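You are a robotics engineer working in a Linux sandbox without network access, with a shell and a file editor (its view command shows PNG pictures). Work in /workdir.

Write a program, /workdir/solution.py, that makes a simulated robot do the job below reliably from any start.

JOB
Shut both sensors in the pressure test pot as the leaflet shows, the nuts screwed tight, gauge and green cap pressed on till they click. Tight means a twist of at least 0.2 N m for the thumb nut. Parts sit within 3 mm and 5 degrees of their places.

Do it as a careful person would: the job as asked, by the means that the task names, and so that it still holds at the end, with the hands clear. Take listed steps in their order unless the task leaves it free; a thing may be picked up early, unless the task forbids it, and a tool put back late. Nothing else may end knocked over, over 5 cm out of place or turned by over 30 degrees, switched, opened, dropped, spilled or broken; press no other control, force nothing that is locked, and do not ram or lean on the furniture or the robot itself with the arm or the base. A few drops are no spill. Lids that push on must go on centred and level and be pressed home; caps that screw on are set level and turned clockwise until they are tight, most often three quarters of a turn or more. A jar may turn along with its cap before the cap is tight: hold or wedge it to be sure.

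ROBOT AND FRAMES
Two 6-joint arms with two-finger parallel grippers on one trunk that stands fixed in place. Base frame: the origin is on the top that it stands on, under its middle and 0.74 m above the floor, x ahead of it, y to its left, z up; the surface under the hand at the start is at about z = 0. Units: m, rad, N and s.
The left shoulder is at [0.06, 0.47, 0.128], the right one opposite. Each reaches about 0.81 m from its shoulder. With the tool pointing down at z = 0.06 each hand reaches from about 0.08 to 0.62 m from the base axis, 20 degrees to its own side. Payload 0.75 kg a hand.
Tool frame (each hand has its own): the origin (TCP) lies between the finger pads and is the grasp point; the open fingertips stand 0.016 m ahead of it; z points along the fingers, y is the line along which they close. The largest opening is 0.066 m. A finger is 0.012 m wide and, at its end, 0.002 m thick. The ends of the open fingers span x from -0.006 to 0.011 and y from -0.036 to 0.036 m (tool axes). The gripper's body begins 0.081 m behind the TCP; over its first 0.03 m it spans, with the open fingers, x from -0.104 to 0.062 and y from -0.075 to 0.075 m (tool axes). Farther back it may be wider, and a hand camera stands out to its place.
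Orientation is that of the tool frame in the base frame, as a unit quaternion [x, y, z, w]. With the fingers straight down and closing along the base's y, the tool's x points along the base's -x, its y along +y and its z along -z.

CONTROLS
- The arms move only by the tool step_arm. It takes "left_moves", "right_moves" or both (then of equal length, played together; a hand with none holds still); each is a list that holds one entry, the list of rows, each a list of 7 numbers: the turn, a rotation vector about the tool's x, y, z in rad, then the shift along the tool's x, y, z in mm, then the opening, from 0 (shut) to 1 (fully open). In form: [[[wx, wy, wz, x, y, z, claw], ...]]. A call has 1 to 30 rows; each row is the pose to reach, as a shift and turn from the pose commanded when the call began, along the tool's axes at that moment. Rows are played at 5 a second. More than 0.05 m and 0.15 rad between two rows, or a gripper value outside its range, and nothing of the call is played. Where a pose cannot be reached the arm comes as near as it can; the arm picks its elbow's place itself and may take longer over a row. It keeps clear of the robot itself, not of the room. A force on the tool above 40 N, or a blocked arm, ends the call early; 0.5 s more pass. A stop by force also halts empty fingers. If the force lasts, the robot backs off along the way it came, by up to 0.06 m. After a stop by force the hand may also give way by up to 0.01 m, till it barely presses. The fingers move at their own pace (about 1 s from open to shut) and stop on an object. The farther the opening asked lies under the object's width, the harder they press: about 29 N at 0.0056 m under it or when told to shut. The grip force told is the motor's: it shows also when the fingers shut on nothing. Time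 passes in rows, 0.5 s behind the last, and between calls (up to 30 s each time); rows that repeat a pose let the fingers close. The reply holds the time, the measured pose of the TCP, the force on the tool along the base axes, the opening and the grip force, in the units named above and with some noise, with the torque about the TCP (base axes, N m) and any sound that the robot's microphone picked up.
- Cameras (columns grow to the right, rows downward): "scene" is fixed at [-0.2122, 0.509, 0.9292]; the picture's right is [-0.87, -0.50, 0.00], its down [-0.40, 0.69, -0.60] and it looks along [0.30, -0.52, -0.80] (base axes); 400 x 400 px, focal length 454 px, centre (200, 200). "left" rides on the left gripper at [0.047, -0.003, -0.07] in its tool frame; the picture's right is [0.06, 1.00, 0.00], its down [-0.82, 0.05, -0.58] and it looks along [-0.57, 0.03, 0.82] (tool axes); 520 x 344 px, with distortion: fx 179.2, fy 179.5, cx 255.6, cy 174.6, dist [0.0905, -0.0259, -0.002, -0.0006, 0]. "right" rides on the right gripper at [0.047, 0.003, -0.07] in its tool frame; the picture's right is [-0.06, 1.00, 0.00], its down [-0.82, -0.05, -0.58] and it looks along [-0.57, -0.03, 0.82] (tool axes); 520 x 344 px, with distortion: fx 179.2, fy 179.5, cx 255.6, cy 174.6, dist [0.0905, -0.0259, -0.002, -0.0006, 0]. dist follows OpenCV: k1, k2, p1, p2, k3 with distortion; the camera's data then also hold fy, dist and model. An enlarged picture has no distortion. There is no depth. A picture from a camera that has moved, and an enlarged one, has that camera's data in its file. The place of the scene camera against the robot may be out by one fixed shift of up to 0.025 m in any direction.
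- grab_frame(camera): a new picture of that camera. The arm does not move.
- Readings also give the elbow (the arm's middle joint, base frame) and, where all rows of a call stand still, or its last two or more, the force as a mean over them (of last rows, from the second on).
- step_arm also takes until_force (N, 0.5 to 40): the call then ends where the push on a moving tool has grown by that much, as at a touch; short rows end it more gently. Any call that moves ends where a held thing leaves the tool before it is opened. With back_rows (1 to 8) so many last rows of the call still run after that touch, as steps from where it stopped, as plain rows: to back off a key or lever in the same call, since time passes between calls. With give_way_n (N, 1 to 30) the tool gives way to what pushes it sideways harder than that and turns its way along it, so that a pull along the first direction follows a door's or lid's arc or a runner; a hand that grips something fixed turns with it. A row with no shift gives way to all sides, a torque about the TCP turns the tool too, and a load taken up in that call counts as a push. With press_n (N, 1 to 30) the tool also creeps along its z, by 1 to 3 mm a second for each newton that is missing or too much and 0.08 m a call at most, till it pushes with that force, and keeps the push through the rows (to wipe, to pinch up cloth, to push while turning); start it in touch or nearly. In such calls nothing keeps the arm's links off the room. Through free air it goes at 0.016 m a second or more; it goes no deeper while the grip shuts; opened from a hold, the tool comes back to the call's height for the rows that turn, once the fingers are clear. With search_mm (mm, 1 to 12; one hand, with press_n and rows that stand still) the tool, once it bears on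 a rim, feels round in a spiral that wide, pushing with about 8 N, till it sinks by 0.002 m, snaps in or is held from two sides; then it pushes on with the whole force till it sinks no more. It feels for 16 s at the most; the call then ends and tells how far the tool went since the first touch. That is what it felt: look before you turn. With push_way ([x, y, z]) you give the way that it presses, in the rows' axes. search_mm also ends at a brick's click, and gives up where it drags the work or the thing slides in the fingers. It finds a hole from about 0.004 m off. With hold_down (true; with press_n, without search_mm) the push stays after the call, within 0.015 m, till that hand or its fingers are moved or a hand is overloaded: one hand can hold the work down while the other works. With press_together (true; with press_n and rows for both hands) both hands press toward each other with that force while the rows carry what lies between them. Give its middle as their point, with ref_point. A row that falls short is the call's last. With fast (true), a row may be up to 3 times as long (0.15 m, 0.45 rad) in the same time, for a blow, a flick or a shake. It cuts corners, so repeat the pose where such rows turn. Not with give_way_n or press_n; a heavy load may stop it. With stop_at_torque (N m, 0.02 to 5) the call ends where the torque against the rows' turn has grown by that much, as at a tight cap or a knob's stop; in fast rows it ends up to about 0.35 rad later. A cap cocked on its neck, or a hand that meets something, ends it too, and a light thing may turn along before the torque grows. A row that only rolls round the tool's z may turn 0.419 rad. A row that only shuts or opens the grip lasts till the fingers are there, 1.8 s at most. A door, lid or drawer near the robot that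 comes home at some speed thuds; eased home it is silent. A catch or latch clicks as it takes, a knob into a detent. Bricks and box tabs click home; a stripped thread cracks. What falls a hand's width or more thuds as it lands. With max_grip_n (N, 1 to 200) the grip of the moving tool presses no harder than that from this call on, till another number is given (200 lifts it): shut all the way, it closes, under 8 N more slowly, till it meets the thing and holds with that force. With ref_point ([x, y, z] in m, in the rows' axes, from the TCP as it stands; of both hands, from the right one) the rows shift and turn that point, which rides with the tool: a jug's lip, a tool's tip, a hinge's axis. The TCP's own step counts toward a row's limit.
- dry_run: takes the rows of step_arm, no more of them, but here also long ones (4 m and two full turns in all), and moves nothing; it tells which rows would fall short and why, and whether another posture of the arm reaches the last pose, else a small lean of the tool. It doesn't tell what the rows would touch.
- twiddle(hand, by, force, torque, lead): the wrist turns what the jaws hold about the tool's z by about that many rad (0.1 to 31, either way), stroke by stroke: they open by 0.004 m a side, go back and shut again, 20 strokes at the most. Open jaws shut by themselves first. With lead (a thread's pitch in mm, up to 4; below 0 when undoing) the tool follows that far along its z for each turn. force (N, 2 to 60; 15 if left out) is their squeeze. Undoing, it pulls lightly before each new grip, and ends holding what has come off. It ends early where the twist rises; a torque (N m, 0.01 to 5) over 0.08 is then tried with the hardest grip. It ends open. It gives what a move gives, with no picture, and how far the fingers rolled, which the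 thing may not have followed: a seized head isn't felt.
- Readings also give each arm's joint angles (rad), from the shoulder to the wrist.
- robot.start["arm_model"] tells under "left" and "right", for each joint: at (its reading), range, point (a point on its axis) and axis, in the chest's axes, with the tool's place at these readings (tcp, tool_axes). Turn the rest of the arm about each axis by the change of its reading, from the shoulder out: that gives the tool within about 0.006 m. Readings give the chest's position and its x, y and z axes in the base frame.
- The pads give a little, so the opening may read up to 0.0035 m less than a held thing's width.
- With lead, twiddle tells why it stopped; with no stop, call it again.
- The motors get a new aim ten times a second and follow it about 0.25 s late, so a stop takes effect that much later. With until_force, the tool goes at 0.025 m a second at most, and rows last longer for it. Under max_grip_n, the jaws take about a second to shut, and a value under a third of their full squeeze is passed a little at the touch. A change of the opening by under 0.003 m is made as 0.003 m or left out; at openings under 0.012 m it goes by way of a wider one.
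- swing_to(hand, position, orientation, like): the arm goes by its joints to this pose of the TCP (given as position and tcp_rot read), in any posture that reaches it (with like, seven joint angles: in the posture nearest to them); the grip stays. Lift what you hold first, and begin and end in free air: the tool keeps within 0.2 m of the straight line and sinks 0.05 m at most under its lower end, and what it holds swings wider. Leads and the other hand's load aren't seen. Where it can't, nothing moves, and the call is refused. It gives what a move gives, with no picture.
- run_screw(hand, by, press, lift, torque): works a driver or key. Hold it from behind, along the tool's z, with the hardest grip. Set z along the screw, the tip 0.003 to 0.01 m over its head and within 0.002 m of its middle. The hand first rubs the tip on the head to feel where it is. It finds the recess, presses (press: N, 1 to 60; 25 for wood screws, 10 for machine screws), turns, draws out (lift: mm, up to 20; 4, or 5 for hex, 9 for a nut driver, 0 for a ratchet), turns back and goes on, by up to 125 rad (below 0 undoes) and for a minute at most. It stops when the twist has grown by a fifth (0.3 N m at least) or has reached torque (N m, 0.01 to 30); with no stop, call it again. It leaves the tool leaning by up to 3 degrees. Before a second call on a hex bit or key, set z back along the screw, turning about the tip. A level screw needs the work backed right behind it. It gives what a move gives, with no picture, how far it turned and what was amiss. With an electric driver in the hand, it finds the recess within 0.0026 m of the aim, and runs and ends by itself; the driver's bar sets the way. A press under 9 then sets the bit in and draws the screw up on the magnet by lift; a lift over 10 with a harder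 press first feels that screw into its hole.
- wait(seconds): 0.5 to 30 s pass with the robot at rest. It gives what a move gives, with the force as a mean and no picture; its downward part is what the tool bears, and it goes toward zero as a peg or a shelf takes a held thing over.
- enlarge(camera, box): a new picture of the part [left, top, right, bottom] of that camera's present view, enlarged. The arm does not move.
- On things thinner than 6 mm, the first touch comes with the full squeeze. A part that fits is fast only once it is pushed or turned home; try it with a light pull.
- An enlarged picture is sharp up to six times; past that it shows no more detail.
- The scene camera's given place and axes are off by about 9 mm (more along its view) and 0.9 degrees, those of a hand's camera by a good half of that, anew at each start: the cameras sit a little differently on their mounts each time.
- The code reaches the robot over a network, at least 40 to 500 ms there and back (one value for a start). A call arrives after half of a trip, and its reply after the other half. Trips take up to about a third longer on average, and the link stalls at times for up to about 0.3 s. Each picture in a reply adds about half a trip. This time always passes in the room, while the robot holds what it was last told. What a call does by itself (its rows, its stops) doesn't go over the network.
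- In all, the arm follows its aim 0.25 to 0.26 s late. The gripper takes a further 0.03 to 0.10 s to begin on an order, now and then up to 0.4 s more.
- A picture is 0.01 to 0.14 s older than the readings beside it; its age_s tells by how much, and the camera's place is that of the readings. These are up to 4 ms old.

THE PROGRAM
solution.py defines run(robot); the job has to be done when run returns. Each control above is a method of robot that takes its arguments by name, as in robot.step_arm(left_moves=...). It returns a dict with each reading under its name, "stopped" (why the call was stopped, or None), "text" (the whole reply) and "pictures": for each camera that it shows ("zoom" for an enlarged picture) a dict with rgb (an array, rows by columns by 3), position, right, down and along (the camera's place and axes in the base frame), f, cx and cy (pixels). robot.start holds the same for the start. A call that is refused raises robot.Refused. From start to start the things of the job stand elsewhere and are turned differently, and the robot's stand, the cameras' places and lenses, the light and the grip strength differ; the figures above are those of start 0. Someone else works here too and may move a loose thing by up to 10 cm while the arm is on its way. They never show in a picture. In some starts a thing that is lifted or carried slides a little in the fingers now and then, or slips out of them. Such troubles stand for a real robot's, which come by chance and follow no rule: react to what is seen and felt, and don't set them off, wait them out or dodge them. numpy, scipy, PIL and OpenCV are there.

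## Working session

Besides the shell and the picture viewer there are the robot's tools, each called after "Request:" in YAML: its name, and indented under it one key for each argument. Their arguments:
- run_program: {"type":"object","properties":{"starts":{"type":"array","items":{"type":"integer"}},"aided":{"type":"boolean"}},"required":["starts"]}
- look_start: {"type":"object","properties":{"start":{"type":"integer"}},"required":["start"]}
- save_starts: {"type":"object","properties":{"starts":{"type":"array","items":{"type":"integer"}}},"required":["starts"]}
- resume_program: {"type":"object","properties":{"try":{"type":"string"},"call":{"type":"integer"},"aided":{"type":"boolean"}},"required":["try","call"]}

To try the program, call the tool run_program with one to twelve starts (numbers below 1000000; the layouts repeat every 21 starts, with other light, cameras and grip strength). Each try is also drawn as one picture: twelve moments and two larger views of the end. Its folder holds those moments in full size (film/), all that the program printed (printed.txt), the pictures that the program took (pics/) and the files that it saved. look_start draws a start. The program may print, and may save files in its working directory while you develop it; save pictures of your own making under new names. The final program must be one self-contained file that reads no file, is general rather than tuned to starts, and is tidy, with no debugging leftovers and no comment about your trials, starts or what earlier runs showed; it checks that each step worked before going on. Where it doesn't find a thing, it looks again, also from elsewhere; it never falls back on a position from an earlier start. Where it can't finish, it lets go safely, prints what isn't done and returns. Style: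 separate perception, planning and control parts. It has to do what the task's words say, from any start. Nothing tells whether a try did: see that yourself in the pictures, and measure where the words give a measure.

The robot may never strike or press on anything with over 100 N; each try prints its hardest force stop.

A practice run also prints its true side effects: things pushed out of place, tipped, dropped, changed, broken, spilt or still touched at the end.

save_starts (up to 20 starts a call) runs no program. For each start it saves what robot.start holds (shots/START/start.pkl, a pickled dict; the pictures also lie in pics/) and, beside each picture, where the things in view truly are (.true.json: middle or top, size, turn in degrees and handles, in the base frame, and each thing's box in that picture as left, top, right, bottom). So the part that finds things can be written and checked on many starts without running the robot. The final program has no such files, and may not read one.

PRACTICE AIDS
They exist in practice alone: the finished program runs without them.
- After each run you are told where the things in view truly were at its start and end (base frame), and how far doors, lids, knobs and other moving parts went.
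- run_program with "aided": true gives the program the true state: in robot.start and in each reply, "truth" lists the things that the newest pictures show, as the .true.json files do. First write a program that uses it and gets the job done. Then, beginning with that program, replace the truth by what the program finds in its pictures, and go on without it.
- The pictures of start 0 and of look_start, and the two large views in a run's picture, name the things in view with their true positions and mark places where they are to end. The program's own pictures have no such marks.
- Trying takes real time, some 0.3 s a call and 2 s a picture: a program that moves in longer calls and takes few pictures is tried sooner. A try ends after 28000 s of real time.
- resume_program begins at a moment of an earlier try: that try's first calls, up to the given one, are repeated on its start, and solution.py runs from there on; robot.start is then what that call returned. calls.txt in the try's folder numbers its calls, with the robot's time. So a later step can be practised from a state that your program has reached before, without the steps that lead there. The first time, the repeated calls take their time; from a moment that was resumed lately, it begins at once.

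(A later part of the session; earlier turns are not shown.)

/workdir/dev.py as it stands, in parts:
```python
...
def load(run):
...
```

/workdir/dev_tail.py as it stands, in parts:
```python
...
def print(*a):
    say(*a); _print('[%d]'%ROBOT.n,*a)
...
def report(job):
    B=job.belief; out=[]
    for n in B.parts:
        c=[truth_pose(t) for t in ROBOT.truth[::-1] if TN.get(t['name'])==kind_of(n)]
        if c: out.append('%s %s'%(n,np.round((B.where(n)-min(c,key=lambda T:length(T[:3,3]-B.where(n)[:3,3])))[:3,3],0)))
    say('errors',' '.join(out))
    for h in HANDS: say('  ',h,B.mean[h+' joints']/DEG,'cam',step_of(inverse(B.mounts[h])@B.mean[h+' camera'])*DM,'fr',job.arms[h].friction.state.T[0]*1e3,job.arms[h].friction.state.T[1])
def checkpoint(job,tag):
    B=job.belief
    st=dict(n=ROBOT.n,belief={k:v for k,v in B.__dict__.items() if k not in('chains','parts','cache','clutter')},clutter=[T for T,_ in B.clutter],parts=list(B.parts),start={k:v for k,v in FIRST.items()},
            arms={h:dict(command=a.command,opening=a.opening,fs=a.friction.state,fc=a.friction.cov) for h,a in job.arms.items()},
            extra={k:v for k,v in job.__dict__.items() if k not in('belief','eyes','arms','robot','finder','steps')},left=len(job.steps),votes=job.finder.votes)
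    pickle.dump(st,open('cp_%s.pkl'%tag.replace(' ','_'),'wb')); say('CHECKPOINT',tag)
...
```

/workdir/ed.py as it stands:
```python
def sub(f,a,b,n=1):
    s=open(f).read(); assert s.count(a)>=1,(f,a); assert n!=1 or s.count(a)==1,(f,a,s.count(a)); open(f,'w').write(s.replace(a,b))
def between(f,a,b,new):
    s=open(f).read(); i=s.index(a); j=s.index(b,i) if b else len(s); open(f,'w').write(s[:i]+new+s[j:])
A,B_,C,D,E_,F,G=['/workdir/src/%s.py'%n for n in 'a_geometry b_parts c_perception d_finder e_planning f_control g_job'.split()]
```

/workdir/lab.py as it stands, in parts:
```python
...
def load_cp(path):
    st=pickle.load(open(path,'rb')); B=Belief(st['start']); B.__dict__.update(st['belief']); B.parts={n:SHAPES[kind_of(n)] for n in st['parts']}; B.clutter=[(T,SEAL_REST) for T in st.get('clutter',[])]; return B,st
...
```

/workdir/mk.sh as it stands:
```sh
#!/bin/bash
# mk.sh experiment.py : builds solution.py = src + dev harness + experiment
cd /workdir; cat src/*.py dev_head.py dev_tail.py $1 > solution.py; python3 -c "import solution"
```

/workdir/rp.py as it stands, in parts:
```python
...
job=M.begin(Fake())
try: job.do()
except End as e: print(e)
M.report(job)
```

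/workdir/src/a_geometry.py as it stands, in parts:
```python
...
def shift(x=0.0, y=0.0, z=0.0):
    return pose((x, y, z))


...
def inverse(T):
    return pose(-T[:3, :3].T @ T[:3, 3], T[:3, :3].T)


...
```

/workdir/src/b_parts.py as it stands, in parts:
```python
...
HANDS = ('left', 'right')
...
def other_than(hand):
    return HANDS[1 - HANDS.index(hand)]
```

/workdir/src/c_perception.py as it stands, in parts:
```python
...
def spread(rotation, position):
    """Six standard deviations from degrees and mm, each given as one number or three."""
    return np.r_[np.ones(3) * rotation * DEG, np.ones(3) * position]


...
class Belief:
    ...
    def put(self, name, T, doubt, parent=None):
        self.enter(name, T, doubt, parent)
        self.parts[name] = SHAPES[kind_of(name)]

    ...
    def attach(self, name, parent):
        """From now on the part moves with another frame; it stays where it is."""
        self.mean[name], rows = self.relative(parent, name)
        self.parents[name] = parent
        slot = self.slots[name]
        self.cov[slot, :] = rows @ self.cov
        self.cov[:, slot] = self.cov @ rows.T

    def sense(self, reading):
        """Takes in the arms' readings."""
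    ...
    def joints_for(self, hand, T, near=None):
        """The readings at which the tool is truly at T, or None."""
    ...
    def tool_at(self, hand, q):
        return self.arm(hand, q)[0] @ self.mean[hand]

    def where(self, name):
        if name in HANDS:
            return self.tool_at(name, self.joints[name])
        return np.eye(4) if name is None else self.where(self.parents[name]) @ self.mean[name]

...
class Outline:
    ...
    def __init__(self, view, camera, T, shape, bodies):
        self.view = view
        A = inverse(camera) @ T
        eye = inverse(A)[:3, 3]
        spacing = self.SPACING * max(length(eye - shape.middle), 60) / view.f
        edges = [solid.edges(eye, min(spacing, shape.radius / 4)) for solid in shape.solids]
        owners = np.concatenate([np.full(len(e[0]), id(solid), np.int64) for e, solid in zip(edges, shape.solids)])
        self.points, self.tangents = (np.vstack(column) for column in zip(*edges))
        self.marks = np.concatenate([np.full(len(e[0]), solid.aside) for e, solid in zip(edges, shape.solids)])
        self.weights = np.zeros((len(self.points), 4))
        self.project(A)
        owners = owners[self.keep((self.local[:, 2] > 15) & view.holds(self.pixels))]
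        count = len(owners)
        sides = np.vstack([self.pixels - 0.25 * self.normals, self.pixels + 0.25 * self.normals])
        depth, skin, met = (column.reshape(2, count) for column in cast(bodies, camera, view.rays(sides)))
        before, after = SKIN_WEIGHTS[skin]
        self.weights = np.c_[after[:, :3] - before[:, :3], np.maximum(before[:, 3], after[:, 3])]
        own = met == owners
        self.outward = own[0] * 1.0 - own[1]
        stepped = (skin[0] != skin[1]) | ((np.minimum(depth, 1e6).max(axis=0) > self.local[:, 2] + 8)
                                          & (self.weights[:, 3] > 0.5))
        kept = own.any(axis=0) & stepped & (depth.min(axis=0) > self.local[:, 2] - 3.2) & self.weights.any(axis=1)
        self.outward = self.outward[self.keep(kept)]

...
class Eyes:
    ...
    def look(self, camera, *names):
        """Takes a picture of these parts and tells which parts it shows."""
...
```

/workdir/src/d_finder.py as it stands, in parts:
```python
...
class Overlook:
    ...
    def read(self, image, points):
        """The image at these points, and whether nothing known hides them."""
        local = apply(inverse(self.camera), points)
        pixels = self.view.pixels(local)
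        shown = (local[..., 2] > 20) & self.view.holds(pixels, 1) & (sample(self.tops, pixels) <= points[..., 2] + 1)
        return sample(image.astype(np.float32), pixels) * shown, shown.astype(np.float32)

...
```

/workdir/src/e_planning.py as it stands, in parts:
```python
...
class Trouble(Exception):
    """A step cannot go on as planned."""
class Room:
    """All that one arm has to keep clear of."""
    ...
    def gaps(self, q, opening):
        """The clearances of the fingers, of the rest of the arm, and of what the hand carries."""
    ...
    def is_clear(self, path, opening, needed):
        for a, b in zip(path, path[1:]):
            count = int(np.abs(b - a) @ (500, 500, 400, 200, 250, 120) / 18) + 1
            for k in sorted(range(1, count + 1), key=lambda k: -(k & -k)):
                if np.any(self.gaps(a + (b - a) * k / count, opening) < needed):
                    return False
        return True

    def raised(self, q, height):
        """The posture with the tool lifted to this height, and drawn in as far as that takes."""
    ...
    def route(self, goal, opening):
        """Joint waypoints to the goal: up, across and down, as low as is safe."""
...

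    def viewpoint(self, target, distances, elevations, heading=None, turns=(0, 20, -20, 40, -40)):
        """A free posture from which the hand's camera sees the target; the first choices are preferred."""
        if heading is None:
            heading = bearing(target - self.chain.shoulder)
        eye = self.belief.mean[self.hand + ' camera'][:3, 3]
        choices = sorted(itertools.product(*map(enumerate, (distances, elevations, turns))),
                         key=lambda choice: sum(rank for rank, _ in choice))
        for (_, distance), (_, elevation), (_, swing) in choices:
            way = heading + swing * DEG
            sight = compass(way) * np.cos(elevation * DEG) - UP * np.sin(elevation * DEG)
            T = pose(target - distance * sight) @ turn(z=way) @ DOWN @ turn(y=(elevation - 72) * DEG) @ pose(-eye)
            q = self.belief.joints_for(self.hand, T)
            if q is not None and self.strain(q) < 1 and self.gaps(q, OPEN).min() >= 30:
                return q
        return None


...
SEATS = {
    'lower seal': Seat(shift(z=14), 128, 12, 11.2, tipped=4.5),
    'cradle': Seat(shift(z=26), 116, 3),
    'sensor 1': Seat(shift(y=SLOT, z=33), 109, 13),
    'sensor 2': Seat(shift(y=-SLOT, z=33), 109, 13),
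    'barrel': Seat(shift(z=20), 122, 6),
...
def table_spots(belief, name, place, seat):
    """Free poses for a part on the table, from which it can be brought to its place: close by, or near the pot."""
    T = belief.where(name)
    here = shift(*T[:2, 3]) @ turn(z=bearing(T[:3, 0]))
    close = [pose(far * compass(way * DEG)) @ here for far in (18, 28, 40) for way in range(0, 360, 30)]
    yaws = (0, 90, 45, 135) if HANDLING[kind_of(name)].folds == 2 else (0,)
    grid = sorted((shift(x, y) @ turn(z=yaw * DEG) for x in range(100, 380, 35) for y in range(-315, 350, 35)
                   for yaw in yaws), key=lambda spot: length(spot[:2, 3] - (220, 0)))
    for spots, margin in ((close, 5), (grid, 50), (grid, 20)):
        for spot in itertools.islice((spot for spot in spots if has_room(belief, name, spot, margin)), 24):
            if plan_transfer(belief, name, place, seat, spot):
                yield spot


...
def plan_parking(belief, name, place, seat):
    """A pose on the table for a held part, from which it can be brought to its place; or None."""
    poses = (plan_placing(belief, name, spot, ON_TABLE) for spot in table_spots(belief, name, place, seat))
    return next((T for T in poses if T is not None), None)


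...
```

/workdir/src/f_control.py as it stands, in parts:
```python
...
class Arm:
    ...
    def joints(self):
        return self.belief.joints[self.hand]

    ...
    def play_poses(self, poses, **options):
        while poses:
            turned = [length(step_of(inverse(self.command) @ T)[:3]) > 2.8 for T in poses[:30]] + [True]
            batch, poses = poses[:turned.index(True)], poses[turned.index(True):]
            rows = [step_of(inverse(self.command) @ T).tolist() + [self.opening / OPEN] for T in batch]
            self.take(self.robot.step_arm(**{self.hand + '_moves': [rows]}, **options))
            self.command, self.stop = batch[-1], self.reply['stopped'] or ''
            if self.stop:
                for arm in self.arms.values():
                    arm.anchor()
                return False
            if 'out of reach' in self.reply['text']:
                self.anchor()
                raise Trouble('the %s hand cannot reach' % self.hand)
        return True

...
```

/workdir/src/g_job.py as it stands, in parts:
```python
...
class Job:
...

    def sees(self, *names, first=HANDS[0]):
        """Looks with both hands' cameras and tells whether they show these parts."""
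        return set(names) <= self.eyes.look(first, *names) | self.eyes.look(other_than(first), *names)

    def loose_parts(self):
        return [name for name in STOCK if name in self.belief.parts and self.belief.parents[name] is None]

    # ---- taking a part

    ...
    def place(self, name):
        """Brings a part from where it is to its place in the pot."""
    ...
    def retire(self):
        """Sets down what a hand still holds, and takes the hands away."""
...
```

```bash
cd /workdir; cat > t50.py <<'E'
from lab import *
B,st=load_cp('runs/047_start32/cp_01.pkl')
L=pickle.load(open('runs/047_start32/log.pkl','rb'))
r=[x for x in L if x[1]=='step_arm'][-1][3]
origin=B.where('cap')
B.sense(r)
B.put('cap',B.where('base')@shift(-0.81,-1.27,24.35)@SEATS['cap'].place,spread(1,1)); B.attach('cap','right')
t=time.time(); place=plan_parking(B,'cap',B.where('base')@SEATS['cap'].place,SEATS['cap']); print(place, time.time()-t)
room=Room(B,'right'); q0=B.joints['right']
print(room.gaps(q0,12))
for h in range(0,200,15):
    q=room.raised(q0,B.where('right')[2,3]+h); print(h,B.tool_at('right',q)[:3,3],room.gaps(q,12))
q=B.joints_for('right',shift(z=30)@place@inverse(B.mean['cap'])); print(q,room.gaps(q,12))
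try: print(room.route(q,12))
except Trouble as e: print(e)
E
python3 t50.py
```

```text
[[ -0.61   0.8    0.   110.65]
 [ -0.8   -0.61   0.    36.27]
 [  0.     0.     1.     0.  ]
 [  0.     0.     0.     1.  ]] 9.542832851409912
[14.37 13.57 13.25]
0 [102.28  12.29  70.97] [14.37 13.57 13.25]
15 [102.28  12.29  85.97] [18.01 17.06 28.25]
30 [102.28  12.29 100.97] [16.28 21.82 25.83]
45 [102.28  12.29 115.97] [14.92 23.57 15.61]
60 [102.28  12.29 130.97] [14.66 25.58 14.04]
75 [102.28  12.29 145.97] [22.4  27.34 14.49]
90 [102.28  12.29 160.97] [32.73 29.34 22.4 ]
105 [102.28  12.29 175.97] [40.   31.12 35.24]
120 [102.28  12.29 190.97] [40.  33.1 40. ]
135 [100.53  -7.63 205.97] [40.   16.83 40.  ]
150 [100.53  -7.63 220.97] [40.   19.28 40.  ]
165 [ 98.77 -27.55 235.97] [40.    7.74 40.  ]
180 [ 98.77 -27.55 250.97] [40.   11.75 40.  ]
195 [ 97.02 -47.48 265.97] [40.   11.15 40.  ]
[ 1.54  0.93  0.69 -0.15  1.82 -0.6 ] [20.72 15.18 16.82]
[array([ 1.59,  0.61,  0.99, -0.27,  1.74, -1.07]), array([ 1.54,  0.68,  0.86, -0.15,  1.91, -0.61]), array([ 1.54,  0.93,  0.69, -0.15,  1.82, -0.6 ])]
```

```bash
cd /workdir; cat > t51.py <<'E'
exec(open('/workdir/rp.py').read().replace("except End as e: print(e)","except End as e: print(e)\nexcept M.Trouble as e: print(e)").replace("M.report(job)",""))
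import numpy as np
orig=M.Room.route
def route(self,goal,opening):
    try: return orig(self,goal,opening)
    except M.Trouble:
        job.belief.joints; M.checkpoint(job,'fail'); pickle.dump(goal,open('goal.pkl','wb')); raise
M.Room.route=route
try: job.retire()
except End as e: print(e)
E
(python3 t51.py 047_start32 > t51.out 2>&1 &) ; sleep 5; cat dev_head.py
```

```text
# ---------------------------------------------------------------- dev harness (not part of the final program)
import pickle, time, os, traceback
np.set_printoptions(precision=2,suppress=True,linewidth=170)
DM=np.array([1/DEG]*3+[1]*3)
TN={'test pot base':'base','lower seal':'lower seal','upper seal':'upper seal','sensor cradle':'cradle','clear barrel':'barrel','pot lid':'lid','thumb nut':'nut','pressure gauge':'gauge','inlet cap':'cap','finished sensor':'sensor','sensor holder':'holder','leaflet':'leaflet'}
def truth_pose(t):
    c=np.array(t['centre'])*1000
    T=shift(c[0],c[1],t['foot_top_z'][0]*1000)@turn(z=t['yaw']*DEG)
    return T@shift(y=15) if TN[t['name']]=='base' else T
class Logged:
    def __init__(s,robot,n=0):
        s._r=robot; s.t=0; s.start=robot.start; s.n=n; s.log=[]; s.truth=list(robot.start.get('truth') or []); s.last=s.truth; s.Refused=robot.Refused
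    def __getattr__(s,k):
        f=getattr(s._r,k)
        def call(**kw):
            s.n+=1
            r=f(**kw); s.t=r.get('t',s.t)
            if r.get('truth'): s.truth+=r['truth']; s.last=r['truth']
            q=dict(r); q['pictures']={c:{a:b for a,b in p.items() if a!='rgb'} for c,p in (r.get('pictures') or {}).items()}
            s.log.append((s.n,k,kw,q))
            if r.get('stopped') and 'torque grew' not in r['stopped']: print('STOPPED',r['stopped'][:110])
            if r.get('heard'): say('HEARD',r['heard'])
            return r
        return call
def patch(cls,name):
    def deco(fn):
        orig=getattr(cls,name)
        setattr(cls,name,lambda self,*a,**k: fn(orig,self,*a,**k))
    return deco
```

```bash
cd /workdir; python3 - <<'E'
from ed import *
sub(C,"min(spacing, shape.radius / 4)","min(spacing, shape.radius / 6)")
between(G,"    def sees(self","    def loose_parts",'''    def sees(self, *names, first=HANDS[0]):
        """Looks with both hands' cameras, then closer at each part that is amiss. Tells whether all were seen."""
        hands = first, other_than(first)
        seen = self.eyes.look(hands[0], *names) | self.eyes.look(hands[1], *names)
        return all(name in seen or len(names) > 1 and any(name in self.eyes.look(hand, name) for hand in hands)
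                   for name in names)

''')
E
sleep 240; cat t51.out; ls runs/rp | tail -3
```

```text
[503] STOPPED stopped in row 8 (right hand): the held thing left the tool; the commanded pose is now the measured one
[506] Trouble: the fingers missed the nut 3
[730] Trouble: the cap is not seen over the pot
[736] Trouble: the cap is not seen over the pot
[742] Trouble: the cap is not seen over the pot
[748] Trouble: the cap is not seen over the pot
[754] Trouble: the cap is not seen over the pot
all tries with the cap have failed
[759] Trouble: the right hand has no clear way
goal.pkl
log.pkl
log.txt
```

```bash
cd /workdir; cat > t50.py <<'E'
from lab import *
B,st=load_cp('runs/rp/cp_fail.pkl'); q=pickle.load(open('runs/rp/goal.pkl','rb'))
room=Room(B,'right'); q0=B.joints['right']
print(q0,room.gaps(q0,12),B.where('right')[:3,3])
print(q,room.gaps(q,12),B.tool_at('right',q)[:3,3])
for h in range(0,200,20):
    a=room.raised(q0,B.where('right')[2,3]+h); b=room.raised(q,B.where('right')[2,3]+h); print(h,B.tool_at('right',a)[:3,3],room.gaps(a,12),room.gaps(b,12),np.min([room.gaps(a+(b-a)*k/20,12) for k in range(20)],axis=0))
E
python3 t50.py
```

```text
[ 1.59  0.65  1.16 -0.27  1.54 -1.  ] [14.12 13.12 12.87] [102.24  11.96  69.5 ]
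[ 1.51  0.98  0.61 -0.1   1.89 -0.44] [16.91 10.52 16.08] [106.97  44.02  51.2 ]
0 [102.24  11.96  69.5 ] [14.12 13.12 12.87] [ 1.86 -1.71 12.89] [ 2.59 -1.97 12.21]
20 [102.24  11.96  89.5 ] [17.04 19.   32.87] [-0.12  6.38 32.97] [ 0.27  6.86 31.78]
40 [102.24  11.96 109.5 ] [15.17 22.8  18.58] [ 5.6  24.45 21.01] [ 5.63 18.99 18.58]
60 [102.24  11.97 129.5 ] [14.27 25.44 14.08] [13.09 30.79 16.99] [12.34 24.94 14.07]
80 [102.24  11.97 149.5 ] [24.2  27.86 15.64] [25.07 32.22 22.18] [21.62 27.86 15.32]
100 [102.24  11.97 169.5 ] [39.8  30.35 30.3 ] [40.   38.22 34.16] [37.56 30.35 29.46]
120 [102.24  11.97 189.5 ] [40.   32.97 40.  ] [40. 40. 40.] [40.   32.97 40.  ]
140 [100.48  -7.96 209.5 ] [40.  17.5 40. ] [40. 40. 40.] [40.  17.5 40. ]
160 [ 98.73 -27.88 229.5 ] [40.    6.26 40.  ] [40. 40. 40.] [40.    6.26 40.  ]
180 [ 98.73 -27.88 249.5 ] [40.   11.58 40.  ] [40. 40. 40.] [40.   11.58 40.  ]
```

```bash
cd /workdir; python3 - <<'E'
from ed import *
between(E_,"    def route(self","    def viewpoint",'''    def paths(self, start, goal):
        """Joint paths, each with the clearance wanted for it: up, across and down, low ones first; then detours."""
        lowest = min(self.belief.tool_at(self.hand, q)[2, 3] for q in (start, goal))
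        plain = [[start, self.raised(start, lowest + rise), self.raised(goal, lowest + rise), goal]
                 for rise in (0, 30, 60, 90, 120, 160, 200, 250)]
        yield from itertools.product((24, 14, 7), plain)
        rng = np.random.default_rng(0)
        for _ in range(60):
            first, last = (self.raised(q, rng.uniform(100, 330)) for q in (start, goal))
            via = first + (last - first) * rng.uniform(0, 1, 6)
            via[[1, 2, 4]] = self.chain.home[[1, 2, 4]] + rng.normal(0, 0.3, 3)
            if self.chain.margin(via) > 0.1:
                yield 7, [start, first, via, last, goal]
        yield from itertools.product((3, 0), plain)

    def route(self, goal, opening):
        """Joint waypoints of a clear way to the goal."""
        start = self.belief.joints[self.hand]
        if self.gaps(goal, opening).min() < 0:
            raise Trouble('the %s hand has no room where it has to go' % self.hand)
        ends = np.minimum(self.gaps(start, opening), self.gaps(goal, opening))
        for margin, path in self.paths(start, goal):
            if self.is_clear(path, opening, np.minimum(margin, ends - 2)):
                return path[1:]
        raise Trouble('the %s hand has no clear way' % self.hand)

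''')
sub(E_,"""for far in (18, 28, 40) for way in range(0, 360, 30)]
""","""for far in (18, 28, 40) for way in range(0, 360, 30)
             if belief.parents[name] is None]
""")
E
cat x.py; ./mk.sh x.py
```

```text
def run(robot): full(begin(robot))
```

Request:
run_program:
  starts: [22,26,27,28,30,31,34,35]
  aided: false

```text
start 22: the program ran to its end; ended at 1533 s after 762 calls; force stops 0; side effects: none; picture: runs/048_start22/film.png
truly, at the start (base frame, m): test pot base middle [0.245, 0.006, 0.065], turned -83.0 degrees; lower seal middle [0.053, 0.201, 0.012], turned -75.0 degrees; sensor cradle middle [0.075, 0.338, 0.01], turned -101.0 degrees; finished sensor middle [0.042, -0.1, 0.038], turned -93.0 degrees; finished sensor middle [0.076, -0.101, 0.038], turned -93.0 degrees; clear barrel middle [0.21, 0.342, 0.045], turned -108.0 degrees; upper seal middle [0.263, 0.182, 0.004], turned -71.0 degrees; pot lid middle [0.204, -0.187, 0.018], turned -97.0 degrees; thumb nut middle [0.137, -0.305, 0.008], turned -90.0 degrees; thumb nut middle [0.318, -0.346, 0.008], turned -89.0 degrees; thumb nut middle [0.362, -0.225, 0.008], turned -57.0 degrees; pressure gauge middle [0.056, -0.177, 0.027], turned -93.0 degrees; inlet cap middle [0.19, -0.373, 0.007], turned -116.0 degrees; safety goggles middle [0.6, 0.54, 0.037], turned -76.0 degrees; box of wood screws middle [0.64, -0.55, 0.026], turned -98.0 degrees
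truly, at the end (base frame, m): test pot base middle [0.245, 0.008, 0.065], turned -85.0 degrees; lower seal middle [0.261, 0.009, 0.017], turned -75.0 degrees; sensor cradle middle [0.26, 0.008, 0.036], turned 95.0 degrees; finished sensor middle [0.25, 0.008, 0.067], turned 95.0 degrees; finished sensor middle [0.271, 0.009, 0.067], turned -85.0 degrees; clear barrel middle [0.261, 0.009, 0.065], turned -93.0 degrees; pot lid middle [0.261, 0.009, 0.125], turned -85.0 degrees; thumb nut middle [0.322, 0.014, 0.128], turned 60.0 degrees; thumb nut middle [0.225, 0.06, 0.128], turned -124.0 degrees; thumb nut middle [0.234, -0.047, 0.128], turned -83.0 degrees; pressure gauge middle [0.261, 0.009, 0.153], turned -82.0 degrees; inlet cap middle [0.17, 0.002, 0.031], turned 100.0 degrees; safety goggles middle [0.6, 0.54, 0.037], turned -76.0 degrees
[262] tamp upper seal [-0.62 -0.7   3.24] 3.2
[762] The pot is shut.

start 26: the program ran to its end; ended at 1450 s after 761 calls; force stops 0; side effects: none; picture: runs/048_start26/film.png
truly, at the start (base frame, m): test pot base middle [0.235, -0.002, 0.065], turned -103.0 degrees; lower seal middle [0.047, 0.129, 0.012], turned -74.0 degrees; sensor cradle middle [0.009, 0.274, 0.01], turned -74.0 degrees; finished sensor middle [0.012, -0.171, 0.038], turned -106.0 degrees; finished sensor middle [0.045, -0.18, 0.038], turned -106.0 degrees; clear barrel middle [0.18, 0.338, 0.045], turned -111.0 degrees; upper seal middle [0.204, 0.187, 0.004], turned -107.0 degrees; pot lid middle [0.227, -0.201, 0.018], turned -87.0 degrees; thumb nut middle [0.127, -0.361, 0.008], turned -87.0 degrees; thumb nut middle [0.339, -0.336, 0.008], turned -120.0 degrees; thumb nut middle [0.182, -0.36, 0.008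], turned -123.0 degrees; pressure gauge middle [0.008, -0.248, 0.027], turned -106.0 degrees; inlet cap middle [0.107, -0.324, 0.007], turned -92.0 degrees; safety goggles middle [0.6, 0.54, 0.037], turned -76.0 degrees; leaflet middle [0.479, 0.118, 0.133], turned -88.0 degrees; sensor holder middle [0.021, -0.204, 0.008], turned -106.0 degrees
truly, at the end (base frame, m): test pot base middle [0.235, -0.005, 0.065], turned -102.0 degrees; lower seal middle [0.249, -0.008, 0.017], turned -87.0 degrees; sensor cradle middle [0.249, -0.008, 0.036], turned -103.0 degrees; finished sensor middle [0.24, -0.006, 0.067], turned -103.0 degrees; finished sensor middle [0.259, -0.01, 0.067], turned -103.0 degrees; clear barrel middle [0.249, -0.007, 0.065], turned -113.0 degrees; pot lid middle [0.25, -0.008, 0.125], turned -102.0 degrees; thumb nut middle [0.23, 0.051, 0.128], turned 66.0 degrees; thumb nut middle [0.208, -0.054, 0.128], turned -137.0 degrees; thumb nut middle [0.31, -0.021, 0.128], turned 67.0 degrees; pressure gauge middle [0.25, -0.008, 0.153], turned -108.0 degrees; inlet cap middle [0.16, 0.011, 0.031], turned -56.0 degrees; safety goggles middle [0.6, 0.54, 0.037], turned -76.0 degrees; leaflet middle [0.479, 0.118, 0.133], turned -88.0 degrees; sensor holder middle [0.02, -0.204, 0.008], turned -106.0 degrees
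[335] Trouble: the right hand meets something
[373] Trouble: the right hand meets something
[558] Trouble: the right hand meets something
[575] Trouble: the right hand meets something
[761] The pot is shut.

start 27: the program ran to its end; ended at 1293 s after 746 calls; force stops 0; side effects: none; picture: runs/048_start27/film.png
truly, at the start (base frame, m): test pot base middle [0.181, 0.017, 0.065], turned -93.0 degrees; lower seal middle [0.073, 0.171, 0.012], turned -93.0 degrees; sensor cradle middle [0.089, 0.307, 0.01], turned -122.0 degrees; finished sensor middle [0.042, -0.177, 0.038], turned -120.0 degrees; finished sensor middle [0.071, -0.194, 0.038], turned -120.0 degrees; clear barrel middle [0.225, 0.33, 0.045], turned -112.0 degrees; upper seal middle [0.229, 0.184, 0.004], turned -78.0 degrees; pot lid middle [0.224, -0.211, 0.018], turned -103.0 degrees; thumb nut middle [0.155, -0.332, 0.008], turned -101.0 degrees; thumb nut middle [0.232, -0.369, 0.008], turned -85.0 degrees; thumb nut middle [0.296, -0.346, 0.008], turned -126.0 degrees; pressure gauge middle [0.019, -0.251, 0.027], turned -120.0 degrees; inlet cap middle [0.175, -0.381, 0.007], turned -74.0 degrees; safety goggles middle [0.6, 0.54, 0.037], turned -76.0 degrees; sensor holder middle [0.041, -0.211, 0.008], turned -120.0 degrees
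truly, at the end (base frame, m): test pot base middle [0.193, 0.018, 0.065], turned -92.0 degrees; lower seal middle [0.208, 0.017, 0.017], turned -93.0 degrees; sensor cradle middle [0.208, 0.018, 0.036], turned 88.0 degrees; finished sensor middle [0.198, 0.017, 0.067], turned -92.0 degrees; finished sensor middle [0.218, 0.017, 0.067], turned -92.0 degrees; clear barrel middle [0.209, 0.018, 0.065], turned -117.0 degrees; pot lid middle [0.208, 0.018, 0.125], turned -92.0 degrees; thumb nut middle [0.175, -0.035, 0.128], turned -161.0 degrees; thumb nut middle [0.18, 0.073, 0.128], turned -176.0 degrees; thumb nut middle [0.27, 0.015, 0.128], turned 112.0 degrees; pressure gauge middle [0.208, 0.018, 0.153], turned -116.0 degrees; inlet cap middle [0.117, 0.022, 0.031], turned 44.0 degrees; safety goggles middle [0.6, 0.54, 0.037], turned -76.0 degrees; sensor holder middle [0.041, -0.211, 0.008], turned -120.0 degrees
[746] The pot is shut.

start 28: the program ran to its end; ended at 1436 s after 700 calls; force stops 0; side effects: none; picture: runs/048_start28/film.png
truly, at the start (base frame, m): test pot base middle [0.208, 0.049, 0.065], turned -81.0 degrees; lower seal middle [0.017, 0.129, 0.012], turned -85.0 degrees; sensor cradle middle [0.105, 0.297, 0.01], turned -89.0 degrees; finished sensor middle [0.031, -0.136, 0.038], turned -104.0 degrees; finished sensor middle [0.064, -0.144, 0.038], turned -104.0 degrees; clear barrel middle [0.302, 0.385, 0.045], turned -68.0 degrees; upper seal middle [0.236, 0.215, 0.004], turned -101.0 degrees; pot lid middle [0.214, -0.151, 0.018], turned -72.0 degrees; thumb nut middle [0.141, -0.312, 0.008], turned -119.0 degrees; thumb nut middle [0.19, -0.322, 0.008], turned -111.0 degrees; thumb nut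 middle [0.251, -0.319, 0.008], turned -105.0 degrees; pressure gauge middle [0.029, -0.213, 0.027], turned -104.0 degrees; safety goggles middle [0.6, 0.59, 0.037], turned -76.0 degrees; leaflet middle [0.521, 0.067, 0.133], turned -71.0 degrees
truly, at the end (base frame, m): test pot base middle [0.214, 0.054, 0.065], turned -84.0 degrees; lower seal middle [0.229, 0.056, 0.017], turned -88.0 degrees; sensor cradle middle [0.229, 0.056, 0.036], turned 96.0 degrees; finished sensor middle [0.219, 0.055, 0.067], turned -83.0 degrees; finished sensor middle [0.238, 0.057, 0.067], turned -84.0 degrees; clear barrel middle [0.229, 0.056, 0.065], turned -80.0 degrees; pot lid middle [0.23, 0.056, 0.125], turned 37.0 degrees; thumb nut middle [0.204, -0.001, 0.128], turned 123.0 degrees; thumb nut middle [0.192, 0.106, 0.128], turned 104.0 degrees; thumb nut middle [0.291, 0.063, 0.128], turned 107.0 degrees; pressure gauge middle [0.23, 0.056, 0.153], turned -79.0 degrees; inlet cap middle [0.139, 0.046, 0.031], turned 30.0 degrees; safety goggles middle [0.6, 0.59, 0.037], turned -76.0 degrees; leaflet middle [0.521, 0.067, 0.133], turned -71.0 degrees
[54] Trouble: the cradle is not where it was
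[215] tamp upper seal [0.9  0.58 3.  ] 2.8
[700] The pot is shut.

start 30: the program ran to its end; ended at 1360 s after 716 calls; force stops 0; side effects: none; picture: runs/048_start30/film.png
truly, at the start (base frame, m): test pot base middle [0.198, -0.059, 0.065], turned -95.0 degrees; lower seal middle [0.06, 0.139, 0.012], turned -68.0 degrees; sensor cradle middle [0.079, 0.275, 0.01], turned -88.0 degrees; finished sensor middle [0.018, -0.166, 0.038], turned -110.0 degrees; finished sensor middle [0.05, -0.178, 0.038], turned -110.0 degrees; clear barrel middle [0.186, 0.294, 0.045], turned -91.0 degrees; upper seal middle [0.233, 0.101, 0.004], turned -96.0 degrees; pot lid middle [0.222, -0.266, 0.018], turned -83.0 degrees; thumb nut middle [0.197, -0.418, 0.008], turned -78.0 degrees; thumb nut middle [0.2, -0.375, 0.008], turned -90.0 degrees; thumb nut middle [0.374, -0.371, 0.008], turned -64.0 degrees; pressure gauge middle [0.007, -0.243, 0.027], turned -110.0 degrees; inlet cap middle [0.07, -0.319, 0.007], turned -76.0 degrees; safety goggles middle [0.6, 0.49, 0.037], turned -76.0 degrees; sensor holder middle [0.023, -0.2, 0.008], turned -110.0 degrees; leaflet middle [0.488, -0.024, 0.133], turned -104.0 degrees
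truly, at the end (base frame, m): test pot base middle [0.199, -0.06, 0.065], turned -95.0 degrees; lower seal middle [0.214, -0.061, 0.017], turned -88.0 degrees; sensor cradle middle [0.214, -0.061, 0.036], turned -94.0 degrees; finished sensor middle [0.204, -0.06, 0.067], turned -94.0 degrees; finished sensor middle [0.224, -0.062, 0.067], turned -94.0 degrees; clear barrel middle [0.214, -0.061, 0.065], turned -99.0 degrees; upper seal middle [0.214, -0.061, 0.109], turned -103.0 degrees; pot lid middle [0.214, -0.06, 0.125], turned -95.0 degrees; thumb nut middle [0.179, -0.112, 0.128], turned 172.0 degrees; thumb nut middle [0.276, -0.066, 0.128], turned 178.0 degrees; thumb nut middle [0.187, -0.005, 0.128], turned -146.0 degrees; pressure gauge middle [0.214, -0.06, 0.153], turned -102.0 degrees; inlet cap middle [0.123, -0.054, 0.031], turned 34.0 degrees; safety goggles middle [0.6, 0.49, 0.037], turned -76.0 degrees; sensor holder middle [0.023, -0.2, 0.008], turned -110.0 degrees; leaflet middle [0.488, -0.024, 0.133], turned -104.0 degrees
[716] The pot is shut.

start 31: the program ran to its end; ended at 1236 s after 701 calls; force stops 0; side effects: none; picture: runs/048_start31/film.png
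truly, at the start (base frame, m): test pot base middle [0.204, 0.024, 0.065], turned -95.0 degrees; lower seal middle [0.032, 0.192, 0.012], turned -68.0 degrees; sensor cradle middle [0.002, 0.319, 0.01], turned -123.0 degrees; finished sensor middle [0.0, -0.141, 0.038], turned -92.0 degrees; finished sensor middle [0.034, -0.142, 0.038], turned -92.0 degrees; clear barrel middle [0.287, 0.325, 0.045], turned -86.0 degrees; upper seal middle [0.228, 0.187, 0.004], turned -80.0 degrees; pot lid middle [0.251, -0.199, 0.018], turned -97.0 degrees; thumb nut middle [0.215, -0.376, 0.008], turned -90.0 degrees; thumb nut middle [0.126, -0.34, 0.008], turned -81.0 degrees; thumb nut middle [0.377, -0.214, 0.008], turned -120.0 degrees; pressure gauge middle [0.014, -0.217, 0.027], turned -92.0 degrees; inlet cap middle [0.108, -0.253, 0.007], turned -70.0 degrees; safety goggles middle [0.6, 0.54, 0.037], turned -76.0 degrees; box of wood screws middle [0.64, -0.55, 0.026], turned -98.0 degrees
truly, at the end (base frame, m): test pot base middle [0.213, 0.026, 0.065], turned -100.0 degrees; lower seal middle [0.228, 0.023, 0.017], turned -79.0 degrees; sensor cradle middle [0.227, 0.023, 0.036], turned -100.0 degrees; finished sensor middle [0.218, 0.024, 0.067], turned -100.0 degrees; finished sensor middle [0.237, 0.02, 0.067], turned -100.0 degrees; clear barrel middle [0.228, 0.023, 0.065], turned -97.0 degrees; pot lid middle [0.228, 0.024, 0.125], turned -100.0 degrees; thumb nut middle [0.206, 0.081, 0.128], turned 177.0 degrees; thumb nut middle [0.289, 0.013, 0.128], turned 6.0 degrees; thumb nut middle [0.188, -0.025, 0.128], turned -151.0 degrees; pressure gauge middle [0.228, 0.024, 0.153], turned -92.0 degrees; inlet cap middle [0.138, 0.038, 0.031], turned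 -77.0 degrees; safety goggles middle [0.6, 0.54, 0.037], turned -76.0 degrees; box of wood screws middle [0.64, -0.55, 0.026], turned -98.0 degrees
[172] Trouble: the upper seal is not where it was
[210] tamp upper seal [-1.11 -1.22  2.76] 2.8
[701] The pot is shut.

start 34: the program ran to its end; ended at 1947 s after 1112 calls; force stops 0; side effects: none; picture: runs/048_start34/film.png
truly, at the start (base frame, m): test pot base middle [0.177, -0.053, 0.065], turned -82.0 degrees; lower seal middle [0.037, 0.129, 0.012], turned -89.0 degrees; sensor cradle middle [0.078, 0.309, 0.01], turned -88.0 degrees; finished sensor middle [0.025, -0.229, 0.038], turned -100.0 degrees; finished sensor middle [0.058, -0.235, 0.038], turned -100.0 degrees; clear barrel middle [0.191, 0.32, 0.045], turned -78.0 degrees; upper seal middle [0.244, 0.117, 0.004], turned -81.0 degrees; pot lid middle [0.288, -0.243, 0.018], turned -79.0 degrees; thumb nut middle [0.128, -0.305, 0.008], turned -111.0 degrees; thumb nut middle [0.311, -0.384, 0.008], turned -74.0 degrees; thumb nut middle [0.168, -0.396, 0.008], turned -81.0 degrees; pressure gauge middle [0.028, -0.307, 0.027], turned -100.0 degrees; safety goggles middle [0.6, 0.49, 0.037], turned -76.0 degrees; leaflet middle [0.517, -0.157, 0.133], turned -95.0 degrees; box of wood screws middle [0.64, -0.6, 0.026], turned -98.0 degrees; sensor holder middle [0.036, -0.261, 0.008], turned -100.0 degrees
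truly, at the end (base frame, m): test pot base middle [0.175, -0.055, 0.065], turned -83.0 degrees; lower seal middle [0.19, -0.053, 0.017], turned -95.0 degrees; sensor cradle middle [0.19, -0.053, 0.036], turned -82.0 degrees; finished sensor middle [0.179, -0.055, 0.067], turned -82.0 degrees; finished sensor middle [0.199, -0.052, 0.067], turned -82.0 degrees; clear barrel middle [0.19, -0.053, 0.065], turned -89.0 degrees; pot lid middle [0.189, -0.052, 0.125], turned -82.0 degrees; thumb nut middle [0.251, -0.045, 0.128], turned 127.0 degrees; thumb nut middle [0.152, -0.003, 0.128], turned -172.0 degrees; thumb nut middle [0.166, -0.11, 0.128], turned -137.0 degrees; pressure gauge middle [0.189, -0.052, 0.153], turned -51.0 degrees; inlet cap middle [0.099, -0.064, 0.031], turned 108.0 degrees; safety goggles middle [0.6, 0.49, 0.037], turned -76.0 degrees; leaflet middle [0.517, -0.157, 0.133], turned -95.0 degrees; box of wood screws middle [0.64, -0.6, 0.026], turned -98.0 degrees; sensor holder middle [0.036, -0.262, 0.008], turned -100.0 degrees
[72] Trouble: the cradle has to be gripped anew
[308] Trouble: the upper seal does not go in
[403] Trouble: the upper seal does not go in
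[492] Trouble: the upper seal does not go in
[581] Trouble: the upper seal does not go in
[644] tamp upper seal [-0.4   0.95  3.  ] 3.3
[1112] The pot is shut.

start 35: the program ran to its end; ended at 1322 s after 774 calls; force stops 0; side effects: none; picture: runs/048_start35/film.png
truly, at the start (base frame, m): test pot base middle [0.203, -0.002, 0.065], turned -94.0 degrees; lower seal middle [0.014, 0.133, 0.012], turned -94.0 degrees; sensor cradle middle [0.05, 0.26, 0.01], turned -110.0 degrees; finished sensor middle [0.056, -0.186, 0.038], turned -88.0 degrees; finished sensor middle [0.09, -0.185, 0.038], turned -88.0 degrees; clear barrel middle [0.289, 0.316, 0.045], turned -78.0 degrees; upper seal middle [0.196, 0.167, 0.004], turned -111.0 degrees; pot lid middle [0.282, -0.214, 0.018], turned -87.0 degrees; thumb nut middle [0.171, -0.239, 0.008], turned -59.0 degrees; thumb nut middle [0.109, -0.335, 0.008], turned -115.0 degrees; thumb nut middle [0.24, -0.377, 0.008], turned -111.0 degrees; pressure gauge middle [0.076, -0.262, 0.027], turned -88.0 degrees; safety goggles middle [0.6, 0.54, 0.037], turned -76.0 degrees; leaflet middle [0.509, 0.118, 0.133], turned -100.0 degrees; sensor holder middle [0.074, -0.216, 0.008], turned -88.0 degrees; box of wood screws middle [0.64, -0.55, 0.026], turned -98.0 degrees
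truly, at the end (base frame, m): test pot base middle [0.199, -0.001, 0.065], turned -99.0 degrees; lower seal middle [0.214, -0.003, 0.017], turned -105.0 degrees; sensor cradle middle [0.214, -0.003, 0.036], turned -99.0 degrees; finished sensor middle [0.204, -0.002, 0.067], turned -99.0 degrees; finished sensor middle [0.224, -0.005, 0.067], turned -98.0 degrees; clear barrel middle [0.214, -0.003, 0.065], turned -125.0 degrees; pot lid middle [0.214, -0.003, 0.125], turned -100.0 degrees; thumb nut middle [0.192, 0.055, 0.128], turned -123.0 degrees; thumb nut middle [0.275, -0.013, 0.128], turned 102.0 degrees; thumb nut middle [0.174, -0.051, 0.128], turned 153.0 degrees; pressure gauge middle [0.214, -0.003, 0.153], turned -41.0 degrees; inlet cap middle [0.124, 0.012, 0.031], turned 20.0 degrees; safety goggles middle [0.6, 0.54, 0.037], turned -76.0 degrees; leaflet middle [0.509, 0.118, 0.133], turned -100.0 degrees; sensor holder middle [0.074, -0.216, 0.008], turned -88.0 degrees; box of wood screws middle [0.64, -0.55, 0.026], turned -98.0 degrees
[316] Trouble: the nut 1 is not in its place
[360] Trouble: the right hand meets something
[774] The pot is shut.
```

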